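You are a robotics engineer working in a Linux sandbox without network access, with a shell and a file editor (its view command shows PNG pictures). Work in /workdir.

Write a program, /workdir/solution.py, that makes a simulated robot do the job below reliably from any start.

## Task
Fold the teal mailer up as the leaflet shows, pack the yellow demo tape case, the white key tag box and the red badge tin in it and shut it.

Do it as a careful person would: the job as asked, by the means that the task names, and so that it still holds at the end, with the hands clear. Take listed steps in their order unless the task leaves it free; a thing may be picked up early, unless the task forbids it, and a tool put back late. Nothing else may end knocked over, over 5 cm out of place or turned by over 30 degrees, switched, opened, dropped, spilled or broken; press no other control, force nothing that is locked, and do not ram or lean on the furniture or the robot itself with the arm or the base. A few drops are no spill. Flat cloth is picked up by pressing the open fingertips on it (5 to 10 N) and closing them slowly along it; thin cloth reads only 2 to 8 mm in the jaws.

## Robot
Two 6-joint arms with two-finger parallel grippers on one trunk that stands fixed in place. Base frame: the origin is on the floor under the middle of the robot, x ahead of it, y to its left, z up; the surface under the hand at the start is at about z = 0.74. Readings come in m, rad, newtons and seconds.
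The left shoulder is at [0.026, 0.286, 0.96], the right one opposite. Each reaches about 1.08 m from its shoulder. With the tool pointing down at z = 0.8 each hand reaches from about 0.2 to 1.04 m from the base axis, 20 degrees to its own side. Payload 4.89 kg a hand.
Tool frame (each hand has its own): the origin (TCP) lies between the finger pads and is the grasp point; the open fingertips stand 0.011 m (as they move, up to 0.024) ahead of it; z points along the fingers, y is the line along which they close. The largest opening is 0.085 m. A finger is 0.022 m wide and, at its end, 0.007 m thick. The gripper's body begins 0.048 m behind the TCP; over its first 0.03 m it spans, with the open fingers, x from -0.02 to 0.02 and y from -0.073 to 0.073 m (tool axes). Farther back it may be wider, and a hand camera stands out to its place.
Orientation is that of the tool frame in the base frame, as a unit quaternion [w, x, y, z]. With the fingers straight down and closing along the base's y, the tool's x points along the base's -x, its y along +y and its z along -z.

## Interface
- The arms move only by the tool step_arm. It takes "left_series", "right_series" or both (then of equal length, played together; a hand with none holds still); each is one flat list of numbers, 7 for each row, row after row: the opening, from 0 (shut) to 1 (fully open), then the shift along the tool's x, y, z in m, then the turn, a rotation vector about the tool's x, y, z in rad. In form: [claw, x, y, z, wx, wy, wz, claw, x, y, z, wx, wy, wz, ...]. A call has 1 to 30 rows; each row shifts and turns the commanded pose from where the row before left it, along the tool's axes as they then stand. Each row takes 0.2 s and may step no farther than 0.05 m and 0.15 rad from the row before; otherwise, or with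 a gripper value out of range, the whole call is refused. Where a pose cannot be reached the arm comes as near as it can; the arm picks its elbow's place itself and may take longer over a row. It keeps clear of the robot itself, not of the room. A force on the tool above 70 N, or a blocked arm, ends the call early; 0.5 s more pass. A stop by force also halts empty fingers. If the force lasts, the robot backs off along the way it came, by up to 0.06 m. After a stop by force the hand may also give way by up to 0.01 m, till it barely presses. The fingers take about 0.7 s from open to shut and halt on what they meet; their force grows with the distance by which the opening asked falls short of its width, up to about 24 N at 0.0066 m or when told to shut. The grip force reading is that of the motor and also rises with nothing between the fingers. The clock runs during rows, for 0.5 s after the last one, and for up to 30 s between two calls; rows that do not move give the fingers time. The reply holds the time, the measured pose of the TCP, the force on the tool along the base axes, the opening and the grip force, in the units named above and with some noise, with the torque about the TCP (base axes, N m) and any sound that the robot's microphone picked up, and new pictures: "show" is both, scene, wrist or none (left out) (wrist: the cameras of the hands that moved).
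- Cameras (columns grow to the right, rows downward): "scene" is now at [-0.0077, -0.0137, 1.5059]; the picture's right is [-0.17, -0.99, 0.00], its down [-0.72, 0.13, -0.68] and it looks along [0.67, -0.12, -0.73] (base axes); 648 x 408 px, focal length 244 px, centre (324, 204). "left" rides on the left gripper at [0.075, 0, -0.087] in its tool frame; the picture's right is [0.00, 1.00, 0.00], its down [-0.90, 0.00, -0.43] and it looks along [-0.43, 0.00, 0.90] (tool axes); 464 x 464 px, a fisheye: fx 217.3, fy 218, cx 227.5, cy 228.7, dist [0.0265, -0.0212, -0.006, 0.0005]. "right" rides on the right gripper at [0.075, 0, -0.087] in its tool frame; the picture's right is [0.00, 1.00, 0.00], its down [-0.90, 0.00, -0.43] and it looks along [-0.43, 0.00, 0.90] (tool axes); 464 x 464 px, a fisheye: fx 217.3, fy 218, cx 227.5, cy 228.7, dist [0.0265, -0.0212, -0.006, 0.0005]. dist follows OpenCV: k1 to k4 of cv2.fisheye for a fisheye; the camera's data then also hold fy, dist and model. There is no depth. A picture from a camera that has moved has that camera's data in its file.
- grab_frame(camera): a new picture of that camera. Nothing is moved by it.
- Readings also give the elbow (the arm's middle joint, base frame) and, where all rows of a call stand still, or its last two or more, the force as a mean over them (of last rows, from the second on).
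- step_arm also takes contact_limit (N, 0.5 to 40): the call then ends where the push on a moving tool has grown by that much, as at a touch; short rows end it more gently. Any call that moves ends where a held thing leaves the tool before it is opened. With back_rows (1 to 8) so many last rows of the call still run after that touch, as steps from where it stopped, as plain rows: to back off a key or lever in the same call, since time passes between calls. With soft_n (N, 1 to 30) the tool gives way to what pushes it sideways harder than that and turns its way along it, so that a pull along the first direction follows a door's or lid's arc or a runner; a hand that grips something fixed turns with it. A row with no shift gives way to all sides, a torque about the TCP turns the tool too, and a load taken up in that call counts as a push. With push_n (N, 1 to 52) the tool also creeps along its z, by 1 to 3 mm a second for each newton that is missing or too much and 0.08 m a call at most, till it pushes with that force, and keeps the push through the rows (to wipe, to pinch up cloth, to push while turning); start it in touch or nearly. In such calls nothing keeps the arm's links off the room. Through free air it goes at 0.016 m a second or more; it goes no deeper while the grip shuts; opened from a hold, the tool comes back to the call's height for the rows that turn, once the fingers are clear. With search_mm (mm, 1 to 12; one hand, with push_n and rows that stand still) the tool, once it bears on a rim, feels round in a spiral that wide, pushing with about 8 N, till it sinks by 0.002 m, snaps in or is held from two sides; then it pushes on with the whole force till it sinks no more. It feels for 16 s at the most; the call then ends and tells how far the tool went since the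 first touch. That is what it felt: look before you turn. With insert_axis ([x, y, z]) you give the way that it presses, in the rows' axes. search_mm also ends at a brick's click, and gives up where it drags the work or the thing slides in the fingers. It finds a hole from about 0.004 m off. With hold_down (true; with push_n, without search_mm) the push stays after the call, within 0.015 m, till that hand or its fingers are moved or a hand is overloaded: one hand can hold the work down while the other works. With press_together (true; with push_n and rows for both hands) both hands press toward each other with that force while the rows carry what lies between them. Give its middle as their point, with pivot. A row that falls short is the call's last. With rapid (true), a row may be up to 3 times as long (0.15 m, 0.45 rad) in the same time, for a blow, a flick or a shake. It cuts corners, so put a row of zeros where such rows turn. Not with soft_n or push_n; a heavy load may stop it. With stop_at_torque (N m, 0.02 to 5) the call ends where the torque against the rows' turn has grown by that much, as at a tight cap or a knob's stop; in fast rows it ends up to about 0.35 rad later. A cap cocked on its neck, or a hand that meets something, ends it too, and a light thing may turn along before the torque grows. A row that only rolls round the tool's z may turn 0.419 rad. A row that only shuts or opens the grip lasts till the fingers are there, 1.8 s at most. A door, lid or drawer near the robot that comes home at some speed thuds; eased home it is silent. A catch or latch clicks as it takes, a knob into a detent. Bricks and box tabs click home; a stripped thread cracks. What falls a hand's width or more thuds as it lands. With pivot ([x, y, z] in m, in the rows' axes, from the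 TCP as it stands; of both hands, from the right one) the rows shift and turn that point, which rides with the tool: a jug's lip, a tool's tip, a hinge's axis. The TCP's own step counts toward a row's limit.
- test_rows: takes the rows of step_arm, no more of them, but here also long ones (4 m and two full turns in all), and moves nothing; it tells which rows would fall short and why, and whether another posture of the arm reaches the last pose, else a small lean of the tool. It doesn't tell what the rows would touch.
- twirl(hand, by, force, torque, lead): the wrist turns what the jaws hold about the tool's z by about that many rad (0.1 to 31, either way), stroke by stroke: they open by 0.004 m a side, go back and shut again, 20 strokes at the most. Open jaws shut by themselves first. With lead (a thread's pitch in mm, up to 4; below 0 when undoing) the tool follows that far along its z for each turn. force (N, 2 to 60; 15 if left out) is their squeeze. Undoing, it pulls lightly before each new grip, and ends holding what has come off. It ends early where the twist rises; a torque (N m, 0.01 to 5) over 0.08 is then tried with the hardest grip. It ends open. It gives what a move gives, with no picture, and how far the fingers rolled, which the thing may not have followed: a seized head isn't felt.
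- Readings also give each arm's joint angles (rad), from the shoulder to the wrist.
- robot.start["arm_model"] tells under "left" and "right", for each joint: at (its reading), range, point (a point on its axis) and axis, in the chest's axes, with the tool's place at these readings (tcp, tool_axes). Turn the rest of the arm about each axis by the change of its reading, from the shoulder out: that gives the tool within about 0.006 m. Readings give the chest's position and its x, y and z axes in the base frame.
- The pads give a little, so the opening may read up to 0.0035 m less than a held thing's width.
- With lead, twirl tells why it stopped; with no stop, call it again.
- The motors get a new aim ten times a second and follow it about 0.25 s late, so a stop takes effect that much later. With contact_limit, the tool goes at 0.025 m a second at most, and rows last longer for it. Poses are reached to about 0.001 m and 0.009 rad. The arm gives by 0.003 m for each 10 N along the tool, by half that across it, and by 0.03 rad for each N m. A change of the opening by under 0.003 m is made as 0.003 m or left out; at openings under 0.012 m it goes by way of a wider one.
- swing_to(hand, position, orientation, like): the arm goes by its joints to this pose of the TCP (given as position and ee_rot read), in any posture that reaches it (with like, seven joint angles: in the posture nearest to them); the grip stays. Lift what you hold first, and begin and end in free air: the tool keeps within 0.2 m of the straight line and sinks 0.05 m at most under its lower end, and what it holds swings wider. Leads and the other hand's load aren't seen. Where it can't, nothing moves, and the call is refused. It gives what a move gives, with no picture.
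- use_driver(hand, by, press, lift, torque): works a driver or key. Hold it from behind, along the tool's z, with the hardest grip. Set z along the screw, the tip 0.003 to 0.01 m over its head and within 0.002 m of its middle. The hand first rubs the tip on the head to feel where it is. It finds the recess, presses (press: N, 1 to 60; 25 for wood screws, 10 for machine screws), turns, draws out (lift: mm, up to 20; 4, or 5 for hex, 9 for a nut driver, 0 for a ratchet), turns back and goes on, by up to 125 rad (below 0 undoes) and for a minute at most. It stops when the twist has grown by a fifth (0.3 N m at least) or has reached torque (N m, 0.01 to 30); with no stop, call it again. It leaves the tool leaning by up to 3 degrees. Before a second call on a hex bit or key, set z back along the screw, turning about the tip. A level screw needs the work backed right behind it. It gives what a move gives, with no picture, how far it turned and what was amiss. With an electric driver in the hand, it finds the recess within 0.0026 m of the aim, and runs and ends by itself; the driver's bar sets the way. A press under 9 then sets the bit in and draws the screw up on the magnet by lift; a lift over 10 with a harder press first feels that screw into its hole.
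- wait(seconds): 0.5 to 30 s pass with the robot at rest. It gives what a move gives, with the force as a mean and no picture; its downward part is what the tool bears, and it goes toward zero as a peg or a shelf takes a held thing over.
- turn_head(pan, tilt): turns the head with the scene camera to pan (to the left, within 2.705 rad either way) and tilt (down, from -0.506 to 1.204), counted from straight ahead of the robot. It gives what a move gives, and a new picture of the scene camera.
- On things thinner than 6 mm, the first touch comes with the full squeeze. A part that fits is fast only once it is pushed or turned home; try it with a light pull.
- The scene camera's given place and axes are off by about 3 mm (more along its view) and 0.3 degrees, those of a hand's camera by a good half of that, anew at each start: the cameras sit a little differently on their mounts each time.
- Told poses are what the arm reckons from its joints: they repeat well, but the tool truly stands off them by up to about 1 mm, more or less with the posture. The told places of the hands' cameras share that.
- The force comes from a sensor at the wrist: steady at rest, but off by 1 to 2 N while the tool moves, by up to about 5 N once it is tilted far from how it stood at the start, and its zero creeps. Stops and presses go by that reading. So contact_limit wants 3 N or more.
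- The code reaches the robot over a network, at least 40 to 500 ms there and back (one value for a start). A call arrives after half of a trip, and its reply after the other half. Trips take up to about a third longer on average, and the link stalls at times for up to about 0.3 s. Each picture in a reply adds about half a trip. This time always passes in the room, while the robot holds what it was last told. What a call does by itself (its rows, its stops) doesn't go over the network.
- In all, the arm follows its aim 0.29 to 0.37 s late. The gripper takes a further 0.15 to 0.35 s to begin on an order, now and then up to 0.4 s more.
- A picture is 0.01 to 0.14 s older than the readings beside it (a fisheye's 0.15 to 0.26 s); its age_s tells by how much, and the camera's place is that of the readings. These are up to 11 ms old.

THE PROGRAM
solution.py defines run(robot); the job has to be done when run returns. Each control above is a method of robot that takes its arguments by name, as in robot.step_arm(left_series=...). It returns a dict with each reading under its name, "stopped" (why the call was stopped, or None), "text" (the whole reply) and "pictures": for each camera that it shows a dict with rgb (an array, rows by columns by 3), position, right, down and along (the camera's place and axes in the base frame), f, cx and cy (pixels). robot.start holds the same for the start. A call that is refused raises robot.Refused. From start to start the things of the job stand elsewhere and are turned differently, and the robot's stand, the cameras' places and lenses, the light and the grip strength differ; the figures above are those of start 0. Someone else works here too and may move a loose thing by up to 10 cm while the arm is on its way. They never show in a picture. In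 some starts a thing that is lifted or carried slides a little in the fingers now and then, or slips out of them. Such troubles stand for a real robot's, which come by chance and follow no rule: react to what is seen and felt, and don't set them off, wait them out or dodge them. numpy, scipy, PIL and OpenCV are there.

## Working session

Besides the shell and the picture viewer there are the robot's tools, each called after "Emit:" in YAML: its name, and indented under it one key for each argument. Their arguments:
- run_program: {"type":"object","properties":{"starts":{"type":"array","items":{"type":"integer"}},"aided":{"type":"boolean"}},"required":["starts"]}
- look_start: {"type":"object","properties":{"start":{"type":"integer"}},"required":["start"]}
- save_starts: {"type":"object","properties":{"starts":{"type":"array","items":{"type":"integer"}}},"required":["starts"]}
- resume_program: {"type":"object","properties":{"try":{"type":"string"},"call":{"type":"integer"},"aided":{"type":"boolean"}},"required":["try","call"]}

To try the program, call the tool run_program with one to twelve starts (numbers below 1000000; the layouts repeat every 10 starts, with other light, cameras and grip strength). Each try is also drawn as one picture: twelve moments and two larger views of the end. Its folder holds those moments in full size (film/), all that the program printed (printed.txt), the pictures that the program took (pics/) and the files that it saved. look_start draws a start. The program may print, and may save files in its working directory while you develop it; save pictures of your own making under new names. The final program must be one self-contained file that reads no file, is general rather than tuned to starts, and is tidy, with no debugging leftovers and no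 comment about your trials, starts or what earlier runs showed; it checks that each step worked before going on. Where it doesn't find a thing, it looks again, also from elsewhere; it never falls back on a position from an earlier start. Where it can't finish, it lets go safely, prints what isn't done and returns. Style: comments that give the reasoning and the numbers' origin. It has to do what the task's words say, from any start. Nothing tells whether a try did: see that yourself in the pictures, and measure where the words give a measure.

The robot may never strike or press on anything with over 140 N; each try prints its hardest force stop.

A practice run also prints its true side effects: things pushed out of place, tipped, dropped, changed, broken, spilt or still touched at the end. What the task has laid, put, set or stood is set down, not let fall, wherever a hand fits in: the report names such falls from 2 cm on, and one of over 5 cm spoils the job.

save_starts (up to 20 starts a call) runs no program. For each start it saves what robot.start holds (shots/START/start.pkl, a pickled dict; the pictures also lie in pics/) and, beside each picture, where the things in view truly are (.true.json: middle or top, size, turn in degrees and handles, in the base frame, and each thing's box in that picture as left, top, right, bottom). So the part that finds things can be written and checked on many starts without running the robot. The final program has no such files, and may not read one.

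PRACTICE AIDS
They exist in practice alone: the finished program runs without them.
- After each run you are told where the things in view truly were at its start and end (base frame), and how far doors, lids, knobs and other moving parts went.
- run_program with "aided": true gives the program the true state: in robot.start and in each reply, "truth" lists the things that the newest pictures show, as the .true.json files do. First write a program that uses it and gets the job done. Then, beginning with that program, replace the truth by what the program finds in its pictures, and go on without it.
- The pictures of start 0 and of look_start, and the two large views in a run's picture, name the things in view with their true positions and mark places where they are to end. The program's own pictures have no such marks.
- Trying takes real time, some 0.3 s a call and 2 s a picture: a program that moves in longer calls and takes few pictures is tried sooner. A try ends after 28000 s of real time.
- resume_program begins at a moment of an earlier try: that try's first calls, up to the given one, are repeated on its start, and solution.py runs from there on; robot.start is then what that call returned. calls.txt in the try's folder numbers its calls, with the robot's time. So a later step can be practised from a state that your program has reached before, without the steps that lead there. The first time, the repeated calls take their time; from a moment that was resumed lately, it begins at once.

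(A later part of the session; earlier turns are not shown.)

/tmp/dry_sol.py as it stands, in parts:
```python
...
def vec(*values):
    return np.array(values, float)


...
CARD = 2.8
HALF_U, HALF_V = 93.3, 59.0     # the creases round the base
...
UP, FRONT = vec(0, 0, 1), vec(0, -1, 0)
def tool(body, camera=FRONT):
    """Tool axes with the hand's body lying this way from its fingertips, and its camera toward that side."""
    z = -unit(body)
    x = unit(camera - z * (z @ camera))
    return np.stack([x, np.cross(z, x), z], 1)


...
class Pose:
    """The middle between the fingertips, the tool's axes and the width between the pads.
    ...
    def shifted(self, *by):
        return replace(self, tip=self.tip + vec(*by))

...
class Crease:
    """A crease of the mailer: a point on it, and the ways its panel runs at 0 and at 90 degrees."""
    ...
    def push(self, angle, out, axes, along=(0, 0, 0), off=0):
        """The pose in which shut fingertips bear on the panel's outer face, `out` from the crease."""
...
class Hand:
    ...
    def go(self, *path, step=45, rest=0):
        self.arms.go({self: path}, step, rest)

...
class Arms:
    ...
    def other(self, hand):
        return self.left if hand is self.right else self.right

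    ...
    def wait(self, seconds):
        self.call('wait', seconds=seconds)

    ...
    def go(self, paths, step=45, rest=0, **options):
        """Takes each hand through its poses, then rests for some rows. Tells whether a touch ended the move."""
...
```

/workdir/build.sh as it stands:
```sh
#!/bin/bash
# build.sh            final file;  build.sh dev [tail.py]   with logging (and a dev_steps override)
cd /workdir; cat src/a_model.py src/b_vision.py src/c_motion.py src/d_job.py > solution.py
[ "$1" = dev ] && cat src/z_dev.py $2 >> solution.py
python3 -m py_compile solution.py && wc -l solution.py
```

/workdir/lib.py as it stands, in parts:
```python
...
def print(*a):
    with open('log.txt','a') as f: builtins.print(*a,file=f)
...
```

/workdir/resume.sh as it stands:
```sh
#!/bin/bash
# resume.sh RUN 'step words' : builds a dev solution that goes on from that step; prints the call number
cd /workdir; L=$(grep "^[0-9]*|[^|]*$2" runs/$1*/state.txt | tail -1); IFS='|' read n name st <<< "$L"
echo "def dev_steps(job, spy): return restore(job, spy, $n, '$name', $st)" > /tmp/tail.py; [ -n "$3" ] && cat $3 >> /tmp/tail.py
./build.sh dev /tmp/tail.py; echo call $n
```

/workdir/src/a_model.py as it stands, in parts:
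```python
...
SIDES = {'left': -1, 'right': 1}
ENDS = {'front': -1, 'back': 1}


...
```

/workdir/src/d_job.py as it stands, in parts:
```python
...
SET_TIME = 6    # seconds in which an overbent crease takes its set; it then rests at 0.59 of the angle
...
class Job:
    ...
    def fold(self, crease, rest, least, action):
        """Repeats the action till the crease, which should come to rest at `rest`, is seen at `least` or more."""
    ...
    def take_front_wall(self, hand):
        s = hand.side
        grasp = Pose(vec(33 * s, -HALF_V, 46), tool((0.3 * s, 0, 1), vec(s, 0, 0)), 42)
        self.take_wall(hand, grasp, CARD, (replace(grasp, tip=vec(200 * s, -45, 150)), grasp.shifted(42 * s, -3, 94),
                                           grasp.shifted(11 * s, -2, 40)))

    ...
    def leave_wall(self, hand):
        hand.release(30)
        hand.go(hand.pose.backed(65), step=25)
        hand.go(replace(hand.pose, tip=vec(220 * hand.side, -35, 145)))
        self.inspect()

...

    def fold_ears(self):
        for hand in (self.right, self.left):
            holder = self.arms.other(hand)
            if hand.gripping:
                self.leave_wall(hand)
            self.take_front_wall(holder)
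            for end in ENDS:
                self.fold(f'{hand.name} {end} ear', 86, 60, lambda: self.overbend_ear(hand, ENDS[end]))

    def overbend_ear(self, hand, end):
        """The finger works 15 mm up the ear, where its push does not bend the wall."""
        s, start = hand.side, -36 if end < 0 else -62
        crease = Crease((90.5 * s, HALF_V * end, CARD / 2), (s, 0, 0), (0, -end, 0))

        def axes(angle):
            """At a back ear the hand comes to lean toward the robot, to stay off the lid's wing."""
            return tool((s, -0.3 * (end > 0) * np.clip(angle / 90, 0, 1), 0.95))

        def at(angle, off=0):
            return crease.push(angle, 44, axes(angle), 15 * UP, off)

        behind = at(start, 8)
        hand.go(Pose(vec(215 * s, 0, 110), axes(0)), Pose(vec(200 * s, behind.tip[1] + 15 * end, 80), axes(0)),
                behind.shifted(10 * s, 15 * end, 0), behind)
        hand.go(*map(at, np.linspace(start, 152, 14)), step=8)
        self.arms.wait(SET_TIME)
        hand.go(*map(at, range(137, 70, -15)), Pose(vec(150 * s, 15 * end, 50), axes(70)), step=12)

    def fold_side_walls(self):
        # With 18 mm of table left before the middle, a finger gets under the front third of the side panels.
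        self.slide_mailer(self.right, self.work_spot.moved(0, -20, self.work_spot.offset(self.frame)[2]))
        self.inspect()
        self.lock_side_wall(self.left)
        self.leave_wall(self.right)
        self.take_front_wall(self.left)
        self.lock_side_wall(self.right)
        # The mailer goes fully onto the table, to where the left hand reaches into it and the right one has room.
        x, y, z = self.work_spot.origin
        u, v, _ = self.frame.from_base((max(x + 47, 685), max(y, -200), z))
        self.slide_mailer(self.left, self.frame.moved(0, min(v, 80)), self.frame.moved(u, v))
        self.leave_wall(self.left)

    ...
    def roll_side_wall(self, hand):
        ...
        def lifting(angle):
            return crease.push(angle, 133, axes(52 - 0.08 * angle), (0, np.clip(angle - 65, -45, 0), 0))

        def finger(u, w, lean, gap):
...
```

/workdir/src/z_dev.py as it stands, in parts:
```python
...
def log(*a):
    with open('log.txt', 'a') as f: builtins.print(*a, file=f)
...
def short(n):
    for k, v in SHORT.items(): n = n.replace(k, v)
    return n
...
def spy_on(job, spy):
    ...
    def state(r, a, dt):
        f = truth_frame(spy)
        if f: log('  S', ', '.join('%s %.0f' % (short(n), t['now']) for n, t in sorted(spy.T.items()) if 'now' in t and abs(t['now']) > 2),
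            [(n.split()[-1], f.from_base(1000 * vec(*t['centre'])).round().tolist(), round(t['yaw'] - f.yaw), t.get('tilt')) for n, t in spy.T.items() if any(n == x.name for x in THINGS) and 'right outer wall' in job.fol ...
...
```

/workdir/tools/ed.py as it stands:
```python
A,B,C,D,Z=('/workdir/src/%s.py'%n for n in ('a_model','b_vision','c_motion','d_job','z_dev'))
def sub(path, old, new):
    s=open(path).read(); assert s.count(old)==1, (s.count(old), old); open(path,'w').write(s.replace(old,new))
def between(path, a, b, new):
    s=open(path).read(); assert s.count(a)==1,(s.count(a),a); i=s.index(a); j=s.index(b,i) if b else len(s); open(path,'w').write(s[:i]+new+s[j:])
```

```bash
cd /workdir && cat > /tmp/e3.py <<'EOF'
exec(open('tools/ed.py').read())
between(D, "    def fold_ears(self):", "    def fold_side_walls", '''    def fold_ears(self):
        """Ears on the gripped wall sag by 16 degrees, and one that sticks out wedges on the rising side wall."""
        for hand in (self.right, self.left):
            holder = self.arms.other(hand)
            if hand.gripping:
                self.leave_wall(hand)
            self.take_front_wall(holder)
            self.fold(f'{hand.name} front ear', 98, 75, lambda: self.overbend_ear(hand, -1, -36, 168))
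            self.fold(f'{hand.name} back ear', 87, 70, lambda: self.overbend_ear(hand, 1, -62, 152))

    def overbend_ear(self, hand, end, start, utmost):
        """The finger works 15 mm up the ear, where its push does not bend the wall."""
        s = hand.side
        crease = Crease((90.5 * s, HALF_V * end, CARD / 2), (s, 0, 0), (0, -end, 0))

        def axes(angle):
            """The hand comes to lean away from the ear's wall, and at the back from the lid's wing too."""
            return tool((s, (0.15 if end < 0 else -0.3) * np.clip(angle / 90, 0, 1), 0.95))

        def at(angle, off=0):
            return crease.push(angle, 44, axes(angle), 15 * UP, off)

        behind = at(start, 8)
        hand.go(Pose(vec(215 * s, 0, 110), axes(0)), Pose(vec(200 * s, behind.tip[1] + 15 * end, 80), axes(0)),
                behind.shifted(10 * s, 15 * end, 0), behind)
        hand.go(*map(at, np.linspace(start, utmost, 14)), step=8)
        self.arms.wait(SET_TIME)
        hand.go(*map(at, np.linspace(utmost, 77, 6)), Pose(vec(150 * s, 15 * end, 50), axes(77)), step=12)

''')
sub(A, "ENDS = {'front': -1, 'back': 1}\n", "")
sub(D, """            return crease.push(angle, 133, axes(52 - 0.08 * angle), (0, np.clip(angle - 65, -45, 0), 0))
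""", """            # The panel bows at its top crease while it pushes the ears in, so midway the finger stays further in.
            out = np.interp(angle, (10, 40, 70, 90), (133, 118, 118, 130))
            return crease.push(angle, out, axes(52 - 0.08 * angle), (0, np.clip(angle - 65, -45, 0), 0))
""")
sub(Z, """', '.join('%s %.0f' % (short(n), t['now']) for n, t in sorted(spy.T.items())""", """', '.join('%s %.0f%s' % (short(n), t['now'], '?' * (n not in spy.fresh)) for n, t in sorted(spy.T.items())""")
EOF
python3 /tmp/e3.py && cat > /tmp/t4.py <<'EOF'
_steps = dev_steps
def dev_steps(job, spy):
    out = _steps(job, spy); spy.verbose = ('back wall', 'ear', 'outer wall', 'wall top', 'inner wall')
    job.let_go = lambda: None
    return out[:2]
EOF
cat > tools/tr.py <<'EOF'
import re,sys,glob
L=open(glob.glob('/workdir/runs/%s*/log.txt'%sys.argv[1])[0]).read().split('\n')
o=''; last={}
for l in L:
    if l.startswith('#'): o+='\n'+re.sub(r' +',' ',l).replace('stopped in row','@').replace('the held thing left the tool','LEFT').replace(' hand)',')')[:110]
    elif l.startswith('        '):
        a,_,b=l.strip().partition('box'); ch=[]
        for it in a.split(','):
            if it.strip() and '?' not in it:
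                n,v=it.split(); v=int(v)
                if abs(last.get(n,0)-v)>1: ch.append('%s %d'%(n,v)); last[n]=v
        b=re.sub(r' +',' ',b).replace('tilt','t').replace('yaw','y')
        o+=' || '+', '.join(ch)+(b if b!=last.get('b') and len(sys.argv)>2 else ''); last['b']=b
    elif l.startswith(('  V','EXC','  S','==','     ~')): o+='\n'+l[:220]
print(o)
EOF
./resume.sh 054_start36 'fold in the ears' /tmp/t4.py
```

```text
1614 solution.py
call 69
```

Emit:
resume_program:
  try: "054_start36"
  call: 69
  aided: true

```text
start 36: the program ran to its end; ended at 426 s after 110 calls; force stops 0; side effects: none; picture: runs/056_start36/film.png
truly, at the start (base frame, m): teal mailer middle [0.582, -0.121, 0.741], turned -76.0 degrees; yellow demo tape case middle [0.74, 0.225, 0.783], turned -90.0 degrees; teal mailer inside top [0.586, -0.12, 0.743], turned -76.0 degrees; white key tag box middle [0.547, 0.192, 0.757], turned -73.0 degrees; red badge tin middle [0.66, 0.225, 0.758], turned -90.0 degrees; order board middle [0.65, 0.225, 0.744], turned -90.0 degrees; green patch plug middle [0.762, 0.368, 0.754], turned -90.0 degrees; yellow patch plug middle [0.762, 0.328, 0.754], turned -90.0 degrees; red patch plug middle [0.762, 0.408, 0.754], turned -90.0 degrees; teal mailer right front ear middle [0.52, -0.256, 0.741], turned to -0.0 degrees (shut 90.0, open 0.0); blue patch plug middle [0.762, 0.448, 0.754], turned -90.0 degrees; teal mailer front wall middle [0.49, -0.143, 0.741], turned to 0.0 degrees (shut 90.0, open 0.0); teal mailer right outer wall middle [0.613, -0.246, 0.741], turned to -0.0 degrees (shut 90.0, open 0.0); orange patch plug middle [0.762, 0.488, 0.754], turned -90.0 degrees; teal mailer right wall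 top middle [0.622, -0.284, 0.741], turned to 0.0 degrees (shut 90.0, open 0.0); teal mailer right inner wall middle [0.632, -0.321, 0.741], turned to 0.0 degrees (shut 90.0, open 0.0)
truly, at the end (base frame, m): teal mailer middle [0.684, -0.122, 0.741], turned -90.0 degrees; yellow demo tape case middle [0.74, 0.225, 0.783], turned -90.0 degrees; teal mailer inside top [0.688, -0.122, 0.743], turned -90.0 degrees; white key tag box middle [0.547, 0.192, 0.757], turned -73.0 degrees; red badge tin middle [0.66, 0.225, 0.758], turned -90.0 degrees; teal mailer right lid wing middle [0.746, -0.23, 0.87], turned to 0.3 degrees (shut 90.0, open 0.0); teal mailer left lid wing middle [0.745, -0.013, 0.87], turned to 0.0 degrees (shut 90.0, open 0.0); teal mailer right wall top middle [0.685, -0.212, 0.812], turned to 93.8 degrees (shut 90.0, open 0.0); teal mailer left wall top middle [0.684, -0.031, 0.812], turned to 93.0 degrees (shut 90.0, open 0.0); teal mailer right back ear middle [0.717, -0.212, 0.776], turned to 89.5 degrees (shut 90.0, open 0.0); teal mailer left back ear middle [0.717, -0.031, 0.776], turned to 89.5 degrees (shut 90.0, open 0.0); teal mailer right outer wall middle [0.685, -0.215, 0.777], turned to 89.6 degrees (shut 90.0, open 0.0); teal mailer left outer wall middle [0.684, -0.028, 0.777], turned to 89.6 degrees (shut 90.0, open 0.0); teal mailer right inner wall middle [0.685, -0.208, 0.777], turned to 85.6 degrees (shut 90.0, open 0.0); teal mailer left inner wall middle [0.684, -0.035, 0.777], turned to 86.4 degrees (shut 90.0, open 0.0); teal mailer right front ear middle [0.652, -0.212, 0.776], turned to 89.6 degrees (shut 90.0, open 0.0)
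truly, parts that move: teal mailer right front ear turns from 90 (shut) to 0 (open) degrees: -0 at the start, -25.7 to 166.9 on the way, 89.6 at the end; teal mailer front wall turns from 90 (shut) to 0 (open) degrees: 0 at the start, -2.5 to 147.4 on the way, 90.2 at the end; teal mailer right outer wall turns from 90 (shut) to 0 (open) degrees: -0 at the start, -0 to 90.3 on the way, 89.6 at the end; teal mailer right wall top turns from 90 (shut) to 0 (open) degrees: 0 at the start, -1.2 to 99.6 on the way, 93.8 at the end; teal mailer right inner wall turns from 90 (shut) to 0 (open) degrees: 0 at the start, 0 to 109.9 on the way, 85.6 at the end; teal mailer right back ear turns from 90 (shut) to 0 (open) degrees: 0 at the start, -76.4 to 149.7 on the way, 89.5 at the end; teal mailer left back ear turns from 90 (shut) to 0 (open) degrees: 0 at the start, -76.4 to 146.9 on the way, 89.5 at the end; teal mailer left wall top turns from 90 (shut) to 0 (open) degrees: 0 at the start, -1 to 99.6 on the way, 93 at the end
The mailer is folded, packed and shut.
```

```bash
cd /workdir && python3 tools/tr.py 056 | grep -v "|| $"
```

```text
== fold in the ears
#70 t177 l [-43.7 -61.5 86. ] F [ 0.2 0.1 -0.5] gap 41.6  || Bwall 98, LBear -42, LFear -11, RBear -42
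#71 t180 l [-32.6 -59.2 45.9] F [ 0.3 0.1 -0.9] gap 41.6  || RFear -11
  V #75 mailer True match 0.94 seen err [-4.5  0.3 -0.3  0.1] used [-2.5  0.4 -0.3  0.1] Bwall 98/97.0 0.1s
#76 t187 r [ 115.1 -104. 22. ] F [-1.9 1.9 1.5]  || Bwall 95
#77 t194 r [ 50.7 -36.9 12.8] F [-0.9 3. 1. ]  || Bwall 93, RFear 167
#79 t204 r [150.5 -15.1 50.7] F [-1.4 2.4 1. ]  || RFear 99
  V #82 mailer True match 0.95 seen err [-5.5  0.3 -0.3  0.1] used [-2.5  0.4 -0.3  0.1] Bwall 93/91.7, RFear 98/98.6 0.1s
#83 t210 r [ 98.1 113.8 22.9] F [-1.6 2.6 1.3]  || Bwall 91
#84 t217 r [55.9 25.7 10.2] F [-0.7 2.3 1.7]  || RBear 149
#86 t227 r [150.2 14.7 50.5] F [-1.7 3.1 1.6]  || RBear 88, RFear 80
  V #89 mailer True match 0.95 seen err [-5.  -0.7 -0.3  0.1] used [-2.5 -0.6 -0.3  0.1] RBear 87/88.2, Bwall 90/89.5 0.1s
  V #96 mailer True match 0.95 seen err [ 0.  -1.6 -0.3  0.1] used [ 0.  -1.6 -0.3  0.1] Bwall 90/89.5 0.1s
#99 t250 r [ 32.6 -59.5 47. ] F [0.2 1.3 0.2] gap 2.8  || Bwall 89
  V #102 mailer True match 0.95 seen err [ 2.5  0.4 -0.3  0.1] used [ 0.   0.4 -0.3  0.1] Bwall 90/89.1 0.0s
#104 t262 l [-50.5 -37.2 12.6] F [ 0. 1.6 -2.3]  || LFear 166
#106 t272 l [-151.1 -15.8 49.5] F [ 0.5 0.5 -1.8]  || LFear 98
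  V #109 mailer True match 0.94 seen err [ 0.5  0.4 -0.3  0.1] used [ 0.   0.4 -0.3  0.1] Bwall 90/88.8, LFear 98/98.3 0.1s
#111 t285 l [-56.2 25.9 9.5] F [ 0.1 -0.8 -2.2]  || LBear 147
#113 t296 l [-150.6 14. 49.7] F [ 1.4 0.6 -3. ]  || LBear 86, LFear 79
  V #116 mailer True match 0.95 seen err [ 3.   0.4 -0.3  0.1] used [ 0.   0.4 -0.3  0.1] LBear 87/86.4, Bwall 89/88.4 0.1s
  S Bwall 88, Fwall 90, LBear 86, LFear 79, RBear 88, RFear 80 []
== fold and lock the side walls
     ~ truth teal mailer [ 487. -121.  742.] -> [ 469. -121.  742.] -90.0 tilt 0
  V #120 mailer True match 0.95 seen err [ 3.3  0.2 -0.3  0.2] used [-0.2  0.2 -0.3  0.2] Bwall 89/88.4 0.0s
#122 t313 l [-101.1 -1.5 125.6] F [-0.1 0.7 -2.2]  || LBear 89, LFear 89, Lin 4, Lout 85, Ltop 5
#123 t316 l [-53.1 -0.9 112. ] F [-0.8 0.6 -1. ]  || Lin 14, Lout 90, Ltop 34
#124 t318 l [-79.7 -0.8 91.1] F [0.2 0.6 0.3] gap 68.3  || Lin 12, Ltop 36
#125 t320 l [-67. -0.6 62.6] F [-0.2 0.3 0.5] gap 68.3  || Ltop 77
#126 t322 l [-69.2 -0.8 38.6] F [1.4 0.7 1. ] gap 56.7  || Lin 26, Ltop 100
#127 t324 l [-80.6 -0.8 15.5] F [ 1.4 -0.3 1.1] gap 32.9  || Lin 59
#128 t328 l [-89.7 -1.3 19.1] F [ 4.7 -1.3 0.1] gap 14.3  || Lin 104, Ltop 71
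#129 t330 l [-90.8 -0.6 18.7] F [ 1.1 -1. -0.8] gap 9.1  || Lin 110
#130 t332 l [-90.2 -0.6 18.9] F [ 0.3 -0.4 -0.5] gap 39.9  || Lin 102, Ltop 78
#133 t338 l [-88.8 -0.8 74.9] F [-0.1 -0.9 1.2] heard: click, click ; @ 9 (left): TOUCH || Lin 99, Ltop 81
#134 t340 l [-87.5 -0.8 72.8] F [-1.6 -4.3 21.4]  || Lin 86, Ltop 94
  V #139 mailer True match 0.97 seen err [ 3.8  0.2 -0.3  0.2] used [-0.2  0.2 -0.3  0.2] lid 1/0.1, Bwall 89/89.3 0.1s
  S Bwall 89, Fwall 90, LBear 90?, LFear 90, Lin 86, Lout 90, Ltop 93, RBear 88, RFear 80 []
  V #146 mailer True match 0.96 seen err [-0.7 -1.8 -0.3  0.2] used [-0.7 -1.8 -0.3  0.2] lid 1/0.1, Bwall 89/89.3 0.1s
  V #152 mailer True match 0.96 seen err [-4.7 -0.8 -0.3  0.2] used [-1.7 -0.8 -0.3  0.2] lid 1/0.1, Bwall 89/89.3 0.0s
#154 t377 r [ 99.9 -0.7 126.8] F [-0.8 2.4 1.7]  || RFear 89, Rin 4, Rout 86, Rtop 5
#155 t379 r [ 52.3 -1. 112.4] F [0.5 2. 2.2]  || Rin 14, Rout 90, Rtop 35
#156 t382 r [78.7 -0.4 92.5] F [-0.3 2.5 2.9] gap 68.3  || RBear 90, Rin 12
#157 t384 r [66.3 -0.5 63.8] F [-0.1 1.8 2.3] gap 68.3  || Rtop 77
#158 t386 r [68.9 -0.4 39.7] F [-0.4 -0.2 2.4] gap 55.6  || Rin 25, Rtop 100
#159 t388 r [80.3 -0. 16.3] F [-1.1 -0.1 1.9] gap 32.9  || Rin 57
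#160 t392 r [89.8 -0.1 20. ] F [-3. -0.5 1.1] gap 14.7  || Rin 103, Rtop 72
#161 t394 r [90.7 -0.1 19.7] F [3. 0.5 1.3] gap 9.1  || Rin 110, Rtop 70
#162 t396 r [89.8 -0.2 20.1] F [-0. -0.2 0.5] gap 40.3  || Rin 101, Rtop 78
#165 t402 r [88.2 -0.8 74.6] F [ 0.5 -0.4 1.2] heard: click, click ; @ 9 (right): TOUCH || Rin 99, Rtop 81
#166 t404 r [87.6 -0.6 72.7] F [-0.4 -4.9 18.6]  || Rin 86, Rtop 95
  V #171 mailer True match 0.96 seen err [-3.2  0.2 -0.3  0.2] used [-1.7  0.2 -0.3  0.2] lid 1/-0.7, Bwall 89/89.4 0.1s
  S Bwall 89, Fwall 90, LBear 90, LFear 90, Lin 86, Lout 90, Ltop 93, RBear 90?, RFear 90, Rin 86?, Rout 90?, Rtop 94 [('case', [-347.0, 273.0, 43.0], 0, 0), ('box', [-314.0, 80.0, 17.0], 17, 0), ('tin', [-347.0, 193.0, 
     ~ truth teal mailer [ 467. -122.  742.] -> [ 684. -122.  742.] -90.0 tilt 0
  V #179 mailer True match 0.95 seen err [-1.8 -0.  -0.3  0.1] used [-1.8 -0.  -0.3  0.1] lid 1/-0.7, Bwall 89/89.4 0.2s
```

```bash
cd /workdir && cp -r src bak/src_056 && ls runs/033_start4; grep -n -i "left the tool\|~ truth\|EXC\|heard: [^c]\|^==" runs/033_start4/log.txt | cut -c1-200 | tail -32; echo; grep -l "thud" runs/*/log.txt
```

```text
calls.txt
film
film.png
log.txt
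pics
printed.txt
solution.py
172:#206 l [-158.9    5.1  101.9] F [ 0.2 -0.1  1. ] gap 28.1 heard: thud ; stopped in row 7 (left hand): the held thing left the tool; the commanded pose is now the measured one
191:#225 l [ 5.  23.5 47.8] F [ 1.9 -2.  10.1] gap 80.0 stops so far: 1, the hardest at 77 N ; stopped in row 8 (left hand): the held thing left the tool; the commanded pose is now the measured one
194:#228 l [ 4.1 16.7 93. ] F [0.4 0.2 0.4] gap 63.7 stops so far: 1, the hardest at 77 N ; stopped in row 4 (left hand): the held thing left the tool; the commanded pose is now the measured one

runs/011_start2/log.txt
runs/021_start3/log.txt
runs/022_start3/log.txt
runs/029_start3/log.txt
runs/033_start4/log.txt
```

```bash
cd /workdir && awk '/== pack the yellow/,/== fold the wings/' runs/049_start37/log.txt | cut -c1-190 | head -70
```

```text
== pack the yellow demo tape case
#232 t584 l [-214.4   56.8  220.8] F [ 0.9 -0.4 -0.1] 
#233 t586 l [-239.8   87.7  290.8] F [ 0.4 -1.  -0.4] gap 85.1 
#236 t590 l [-350.3  140.4  292.4] F [ 0.  -1.2 -0.3] gap 85.1 
  V #238 search yellow demo tape case 0.97 err [-0.   0.6  0.5  0. ] (109, 17, 69) tilt 0 0.1s
#239 t593 r [214.8  59.7 160.5] F [-0.2  0.1 -0.9] 
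  V #241 mailer True match 0.95 seen err [ 0.1  2.4 -0.3 -0.6] used [ 0.6  2.4 -0.3 -0.2] lid 2/-0.7, Bwall 89/89.6 0.1s
#243 t599 l [-372.6  199.1  129.5] F [ 0.7 -1.2  1. ] gap 41.1 
  V #245 refine yellow demo tape case 0.99 err [-0.   0.6  0.5  0. ] (109, 17, 69) tilt 0 0.0s
#247 t603 l [-362.4  199.5   94.2] F [ 0.9 -1.5  0.4] gap 41.1 
#248 t605 l [-353.1  199.4   61.2] F [ 1.2 -1.1  0.8] gap 41.1 
#249 t607 l [-353.8  199.7   61.2] F [ 1.2 -1.1  0.9] gap 16.7 
     ~ truth yellow demo tape case [890. 175. 784.] -> [890. 175. 822.] -90.0 tilt 1
#250 t609 l [-353.3  199.4  100.2] F [ 1.2 -1.  -0.5] gap 16.7 
     ~ truth yellow demo tape case [890. 175. 822.] -> [676. 174. 874.] -90.0 tilt 1
#251 t612 l [-352.5  -15.2  151.7] F [ 1.  -0.6 -0.5] gap 16.7 
#252 t613 r [215.1  59.8 160.3] F [-0.3  0.1 -1. ] 
  V #254 mailer True match 0.95 seen err [ 0.6  2.4 -0.3 -0.6] used [ 0.6  2.4 -0.3 -0.2] lid 2/-0.7, Bwall 89/89.6 0.1s
     ~ truth yellow demo tape case [676. 174. 874.] -> [ 661. -179.  871.] -90.0 tilt 0
#255 t618 l [  1.  -28.3 149.3] F [ 0.8 -1.2 -0.9] gap 16.7 
#256 t620 r [215.1  59.8 160.3] F [-0.2  0.1 -0.6] 
  V #258 mailer True match 0.91 seen err [-0.4  2.4 -0.3 -0.9] used [ 0.6  2.4 -0.3 -0.2] lid 2/-0.7, Bwall 89/89.6 0.1s
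     ~ truth yellow demo tape case [ 661. -179.  871.] -> [ 661. -179.  859.] -90.0 tilt 0
#259 t623 l [  0.6 -28.  136.7] F [ 0.8 -1.1  0.1] gap 16.7 
     ~ truth yellow demo tape case [ 661. -179.  859.] -> [ 662. -179.  785.] -90.0 tilt 0
#260 t627 l [  1.1 -27.9  63.2] F [ 1.4 -0.9  0.3] gap 16.7 
#261 t629 l [  0.3 -27.4  55.2] F [ 1.3 -1.   1.8] gap 16.7 stopped in row 6 (left hand): TOUCH
#262 t632 l [  0.2 -27.4  55.6] F [ 1.3 -1.   1.7] gap 26.0 
#263 t633 l [-19.  -28.  122.4] F [ 1.1 -1.1 -0.2] gap 26.0 
  S Bwall 90, Fwall 90, LBear 90, LFear 90, Lin 89, Lout 90, Ltop 91, RBear 90, RFear 90, Rin 86, Rout 90, Rtop 94 [('case', [2.0, -25.0, 37.0], 0, 0), ('box', [-342.0, -7.0, 17.0], 191, 0),
== pack the white key tag box
#264 t635 l [-18.8 -27.1 220.1] F [ 0.7 -1.1 -0.1] gap 26.0 
#265 t638 l [-231.6 -120.2  289.3] F [ 0.3 -0.7 -0.6] gap 84.7 
#268 t642 l [-341.9  -10.3  289. ] F [ 0.6 -0.8  0. ] gap 84.7 
  V #270 search white key tag box 1.11 err [ 0.6 -2.2  0.5  3. ] (74, 40, 17) tilt 0 3.4s
#271 t649 r [215.   59.9 160.3] F [ 0.1  0.5 -0.9] 
  V #273 mailer True match 0.95 seen err [ 0.1  2.4 -0.3 -0.9] used [ 0.6  2.4 -0.3 -0.2] lid 2/-0.7, Bwall 89/89.6 0.1s
#275 t653 l [-337.6  -22.6  105.3] F [ 0.  -0.8  0.8] gap 84.7 
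  V #277 refine white key tag box 1.11 err [ 1.6 -2.   0.5  2. ] (74, 40, 17) tilt 0 0.4s
#279 t658 l [-340.5  -12.9   40.2] F [ 0.  -1.3  0.4] gap 84.7 
#280 t660 l [-340.7   -8.7   12.6] F [ 0.9 -1.3  0.2] gap 84.7 
#281 t662 l [-340.9   -9.3   13.4] F [ 0.6 -0.8  2.8] gap 73.7 
     ~ truth white key tag box [681. 164. 758.] -> [681. 164. 797.] 101.0 tilt 1
#282 t664 l [-340.9   -8.5   52.2] F [ 0.8 -1.1 -1. ] gap 73.7 
     ~ truth white key tag box [681. 164. 797.] -> [675. 164. 848.] 88.0 tilt 2
#283 t666 l [-340.8  -14.8  103.5] F [ 0.7 -0.6 -0.2] gap 73.7 
#284 t667 r [215.   59.8 160.3] F [-0.1  0.1 -0.9] 
  V #286 mailer True match 0.95 seen err [-0.4  2.4 -0.3 -0.9] used [ 0.6  2.4 -0.3 -0.2] lid 2/-0.7, Bwall 89/89.6 0.1s
     ~ truth white key tag box [675. 164. 848.] -> [ 683. -177.  848.] 88.0 tilt 1
#287 t672 l [  0.2  -6.  103.4] F [ 0.3 -0.9  0.4] gap 73.7 
#288 t674 r [215.4  59.3 160.5] F [-0.2  0.2 -0.9] 
  V #290 mailer True match 0.93 seen err [-0.9  2.4 -0.3 -0.9] used [ 0.6  2.4 -0.3 -0.2] lid 2/-0.7, Bwall 89/89.6 0.1s
     ~ truth white key tag box [ 683. -177.  848.] -> [ 703. -177.  836.] 88.0 tilt 1
#291 t677 l [-0.2 14.1 91.5] F [ 0.4 -1.7  0.2] gap 73.7 
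     ~ truth white key tag box [ 703. -177.  836.] -> [ 706. -177.  762.] 88.0 tilt 2
#292 t681 l [ 0.1 17.8 17.6] F [ 0.5 -1.1  0.1] gap 73.7 
#293 t684 l [-0.  17.6  7.9] F [ 1.1 -0.6  1. ] gap 73.7 stopped in row 7 (left hand): TOUCH
#294 t685 l [-0.  17.9  7.9] F [ 0.1 -1.2  0.2] gap 83.2 
#295 t688 l [ -0.3   4.6 104. ] F [ 0.6 -0.5 -0.6] gap 83.2 
  S Bwall 90, Fwall 90, LBear 90, LFear 90, Lin 89, Lout 90, Ltop 91, RBear 90, RFear 90, Rin 86, Rout 90, Rtop 94 [('case', [2.0, -25.0, 37.0], 0, 0), ('box', [0.0, 19.0, 11.0], 179, 0), ('
== pack the red badge tin
#296 t689 l [ -0.3   4.5 219.9] F [ 0.4 -1.2 -0.2] gap 83.2 
#297 t692 l [-242.9    9.5  287.7] F [ 0.5 -0.4  0.5] gap 83.2 
#300 t695 l [-353.   120.3  287. ] F [ 1.1 -0.9  0.8] gap 83.2 
  V #302 search red badge tin 0.99 err [-0.1  0.2  0.   0. ] (54, 54, 18) tilt 0 0.1s
#303 t698 r [215.   59.5 160.6] F [-0.4 -0.2 -0.3] 
  V #305 mailer True match 0.95 seen err [ 0.6  1.4 -0.3 -1.3] used [ 0.6  1.4 -0.3 -0.2] lid 1/-1.1, Bwall 89/89.6 0.1s
#307 t703 l [-351.8  108.   103. ] F [ 0.6 -0.7  0.7] gap 78.1 
  V #309 refine red badge tin 0.99 err [-0.1  0.2  0.   0. ] (54, 54, 18) tilt 0 0.1s
#311 t707 l [-351.6  116.9   40.6] F [ 0.1 -0.8  0.3] gap 78.1 
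```

```bash
cd /workdir && sed -n 160,215p runs/033_start4/log.txt | cut -c1-230; cat runs/033_start4/printed.txt | tail; grep -h "  S " runs/04[89]*/log.txt | grep "lid 8" | sed 's/.*\[(/[(/' | cut -c1-200
```

```text
#194 l [ -1.6 -27.1  54.4] F [1.6 0.3 2.7] gap 16.8 stopped in row 5 (left hand): the force on the tool changed by as much as was asked; the commanded pose now lies on the row's line, as far along as th
#195 l [ -1.8 -27.4  53.8] F [ 1.3 -0.   2. ] gap 26.0 
#196 l [-20.2 -26.7 122.2] F [1.4 0.8 1.2] gap 26.0 
   #198  box [0. 0. 1.] yaw -90.0 tilt 0
    yellow demo tape case [ -3. -28.  37.] 0 tilt 0
#199 l [-193.7   -8.2  106.8] F [ 0.4 -0.   1.7] gap 85.1 
#200 l [-187.8    3.7   12.2] F [0.6 0.7 2.3] gap 85.1 
#201 l [-187.5    4.1   12.4] F [1.1 0.5 1.2] gap 74.3 
#202 l [-187.     5.1    3.9] F [ 1.3 -0.1  2.3] gap 72.9 
#203 l [-187.2    5.3   43.8] F [ 0.7 -0.1  0.9] gap 72.9 
   #205  box [0. 0. 1.] yaw -90.0 tilt 0
    white key tag box [-188.    3.   57.] -24 tilt 0
#206 l [-158.9    5.1  101.9] F [ 0.2 -0.1  1. ] gap 28.1 heard: thud ; stopped in row 7 (left hand): the held thing left the tool; the commanded pose is now the measured one
   #208  box [0. 0. 1.] yaw -90.0 tilt 0
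    white key tag box [-215.    0.   17.] 1 tilt 0
#209 l [-42.4  24.6  64.7] F [0.9 0.4 1.6] stops so far: 1, the hardest at 77 N ; stopped in row 14 (left hand): the force on the tool passed its limit at 77 N (the readings are from after the 
#210 l [-30.4  24.8  44.7] F [0.4 0.6 1.3] stops so far: 1, the hardest at 77 N ; stopped in row 15 (left hand): the force on the tool changed by as much as was asked; the commanded pose now li
#211 l [-30.8  23.9  53.2] F [0.  0.5 1.1] gap 82.8 stops so far: 1, the hardest at 77 N
#212 l [-31.5   9.7 149.7] F [ 0.6 -0.2  1. ] gap 82.8 stops so far: 1, the hardest at 77 N
   #214  box [119.  12.   1.] yaw -92.0 tilt 0
    white key tag box [-215.    0.   17.] 1 tilt 0
#215 l [-234.9  111.8  107. ] F [ 1.1 -0.1  0.8] gap 78.9 stops so far: 1, the hardest at 77 N
#216 l [-233.5  125.7   11.4] F [ 0.7 -0.   0.8] gap 78.9 stops so far: 1, the hardest at 77 N
#217 l [-233.8  125.6   11.2] F [1.5 1.2 0.3] gap 54.1 stops so far: 1, the hardest at 77 N
#218 l [-233.8  126.1    7.8] F [1.4 0.8 0.9] gap 54.1 stops so far: 1, the hardest at 77 N
#219 l [-233.8  126.1   48.5] F [ 0.6  0.8 -0.2] gap 54.1 stops so far: 1, the hardest at 77 N
   #221  box [119.  12.   1.] yaw -92.0 tilt 0
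    red badge tin [-233.  125.   59.] 0 tilt 0
#222 l [ -0.3  10.9 118.4] F [0.1 0.5 0.6] gap 54.1 stops so far: 1, the hardest at 77 N
   #224  box [119.  12.   1.] yaw -92.0 tilt 0
    red badge tin [  0.  10. 129.] 0 tilt 0
#225 l [ 5.  23.5 47.8] F [ 1.9 -2.  10.1] gap 80.0 stops so far: 1, the hardest at 77 N ; stopped in row 8 (left hand): the held thing left the tool; the commanded pose is now the measured one
#226 l [ 5.1 23.8 49.9] F [ 1.1 -1.7 11.3] gap 78.9 stops so far: 1, the hardest at 77 N ; stopped in row 5 (left hand): the force on the tool changed by as much as was asked; the commanded pose now lie
#227 l [ 4.7 23.5 54. ] F [ 1.3 -1.6 10.9] gap 80.0 stops so far: 1, the hardest at 77 N
#228 l [ 4.1 16.7 93. ] F [0.4 0.2 0.4] gap 63.7 stops so far: 1, the hardest at 77 N ; stopped in row 4 (left hand): the held thing left the tool; the commanded pose is now the measured one
   #230  box [122.  14.   1.] yaw -92.0 tilt 0
    red badge tin [-27.  17.  27.] -32 tilt 86
#231 l [-200.4  -20.3  169.7] F [0.6 0.7 0.4] stops so far: 1, the hardest at 77 N
#232 r [ 90.1 -42.5  97.3] F [-0.5 -0.2  0.2] gap 28.1 stops so far: 1, the hardest at 77 N
#233 r [ 90.2 -33.   72.9] F [  1.1 -22.3  55.2] gap 34.0 stops so far: 1, the hardest at 77 N
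#234 r [ 90.  -32.1  74.5] F [  2.3 -20.   57.3] gap 9.2 stops so far: 1, the hardest at 77 N
   #235  box [122.  17.   1.] yaw -93.0 tilt 0
#236 l [-126.1   81.8  120. ] F [3.3 0.7 4.2] stops so far: 1, the hardest at 77 N
#237 l [-125.5   48.6  111.5] F [3.7 0.2 5.1] stops so far: 1, the hardest at 77 N
   #238  Lwing 1, lid 0, box [122.  18.   1.] yaw -93.0 tilt 0
#239 l [-44.2  28.9 113.7] F [ 3.5 -0.4  3.7] stops so far: 1, the hardest at 77 N
   #240  Lwing 1, lid 0, box [122.  18.   1.] yaw -93.0 tilt 0
#241 l [-220.4  -20.6  150. ] F [4.1 1.1 3.7] stops so far: 1, the hardest at 77 N
   #243  Lwing 1, lid 0, box [122.  20.   1.] yaw -93.0 tilt 0
#244 r [ 90.  -29.1  52.2] F [-1.6  0.1  7.9] gap 62.1 stops so far: 1, the hardest at 77 N
#245 r [220.4 -49.8 149.5] F [-0.9  0.3 -0.6] gap 26.0 stops so far: 1, the hardest at 77 N
#246 l [-90.1 -43.2  98.2] F [1.9 0.5 0.9] gap 28.1 stops so far: 1, the hardest at 77 N
#247 l [-90.  -30.1  50. ] F [ 1.  -0.   2.4] gap 28.1 stops so far: 1, the hardest at 77 N
#248 l [-90.1 -30.   49.7] F [0.9 0.2 2.3] stops so far: 1, the hardest at 77 N
   #249  box [122.  21.   1.] yaw -93.0 tilt 0
#250 r [125.5  83.8 117.9] F [-3.2 -0.9  0.7] stops so far: 1, the hardest at 77 N
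[('case', [1.0, -28.0, 38.0], -1, 0), ('box', [2.0, 20.0, 11.0], -3, 0), ('tin', [2.0, 20.0, 29.0], 0, 0)]
[('case', [-0.0, -31.0, 38.0], -1, 0), ('box', [2.0, 19.0, 11.0], 180, 0), ('tin', [0.0, 21.0, 29.0], 0, 0)]
[('case', [1.0, -28.0, 38.0], 0, 0), ('box', [-1.0, 23.0, 11.0], -1, 0), ('tin', [1.0, 21.0, 29.0], 1, 0)]
[('case', [2.0, -28.0, 38.0], 0, 0), ('box', [3.0, 22.0, 11.0], 0, 0), ('tin', [2.0, 24.0, 29.0], -1, 0)]
[('case', [2.0, -30.0, 38.0], 0, 0), ('box', [2.0, 17.0, 11.0], 178, 0), ('tin', [2.0, 19.0, 29.0], -1, 0)]
[('case', [3.0, -27.0, 38.0], 0, 0), ('box', [1.0, 18.0, 11.0], 178, 0), ('tin', [2.0, 18.0, 29.0], -1, 0)]
[('case', [5.0, -29.0, 38.0], 1, 0), ('box', [2.0, 25.0, 11.0], 172, 0), ('tin', [0.0, 22.0, 29.0], 2, 0)]
[('case', [-1.0, -31.0, 38.0], -1, 0), ('box', [2.0, 17.0, 11.0], 0, 0), ('tin', [-0.0, 18.0, 29.0], 2, 0)]
```

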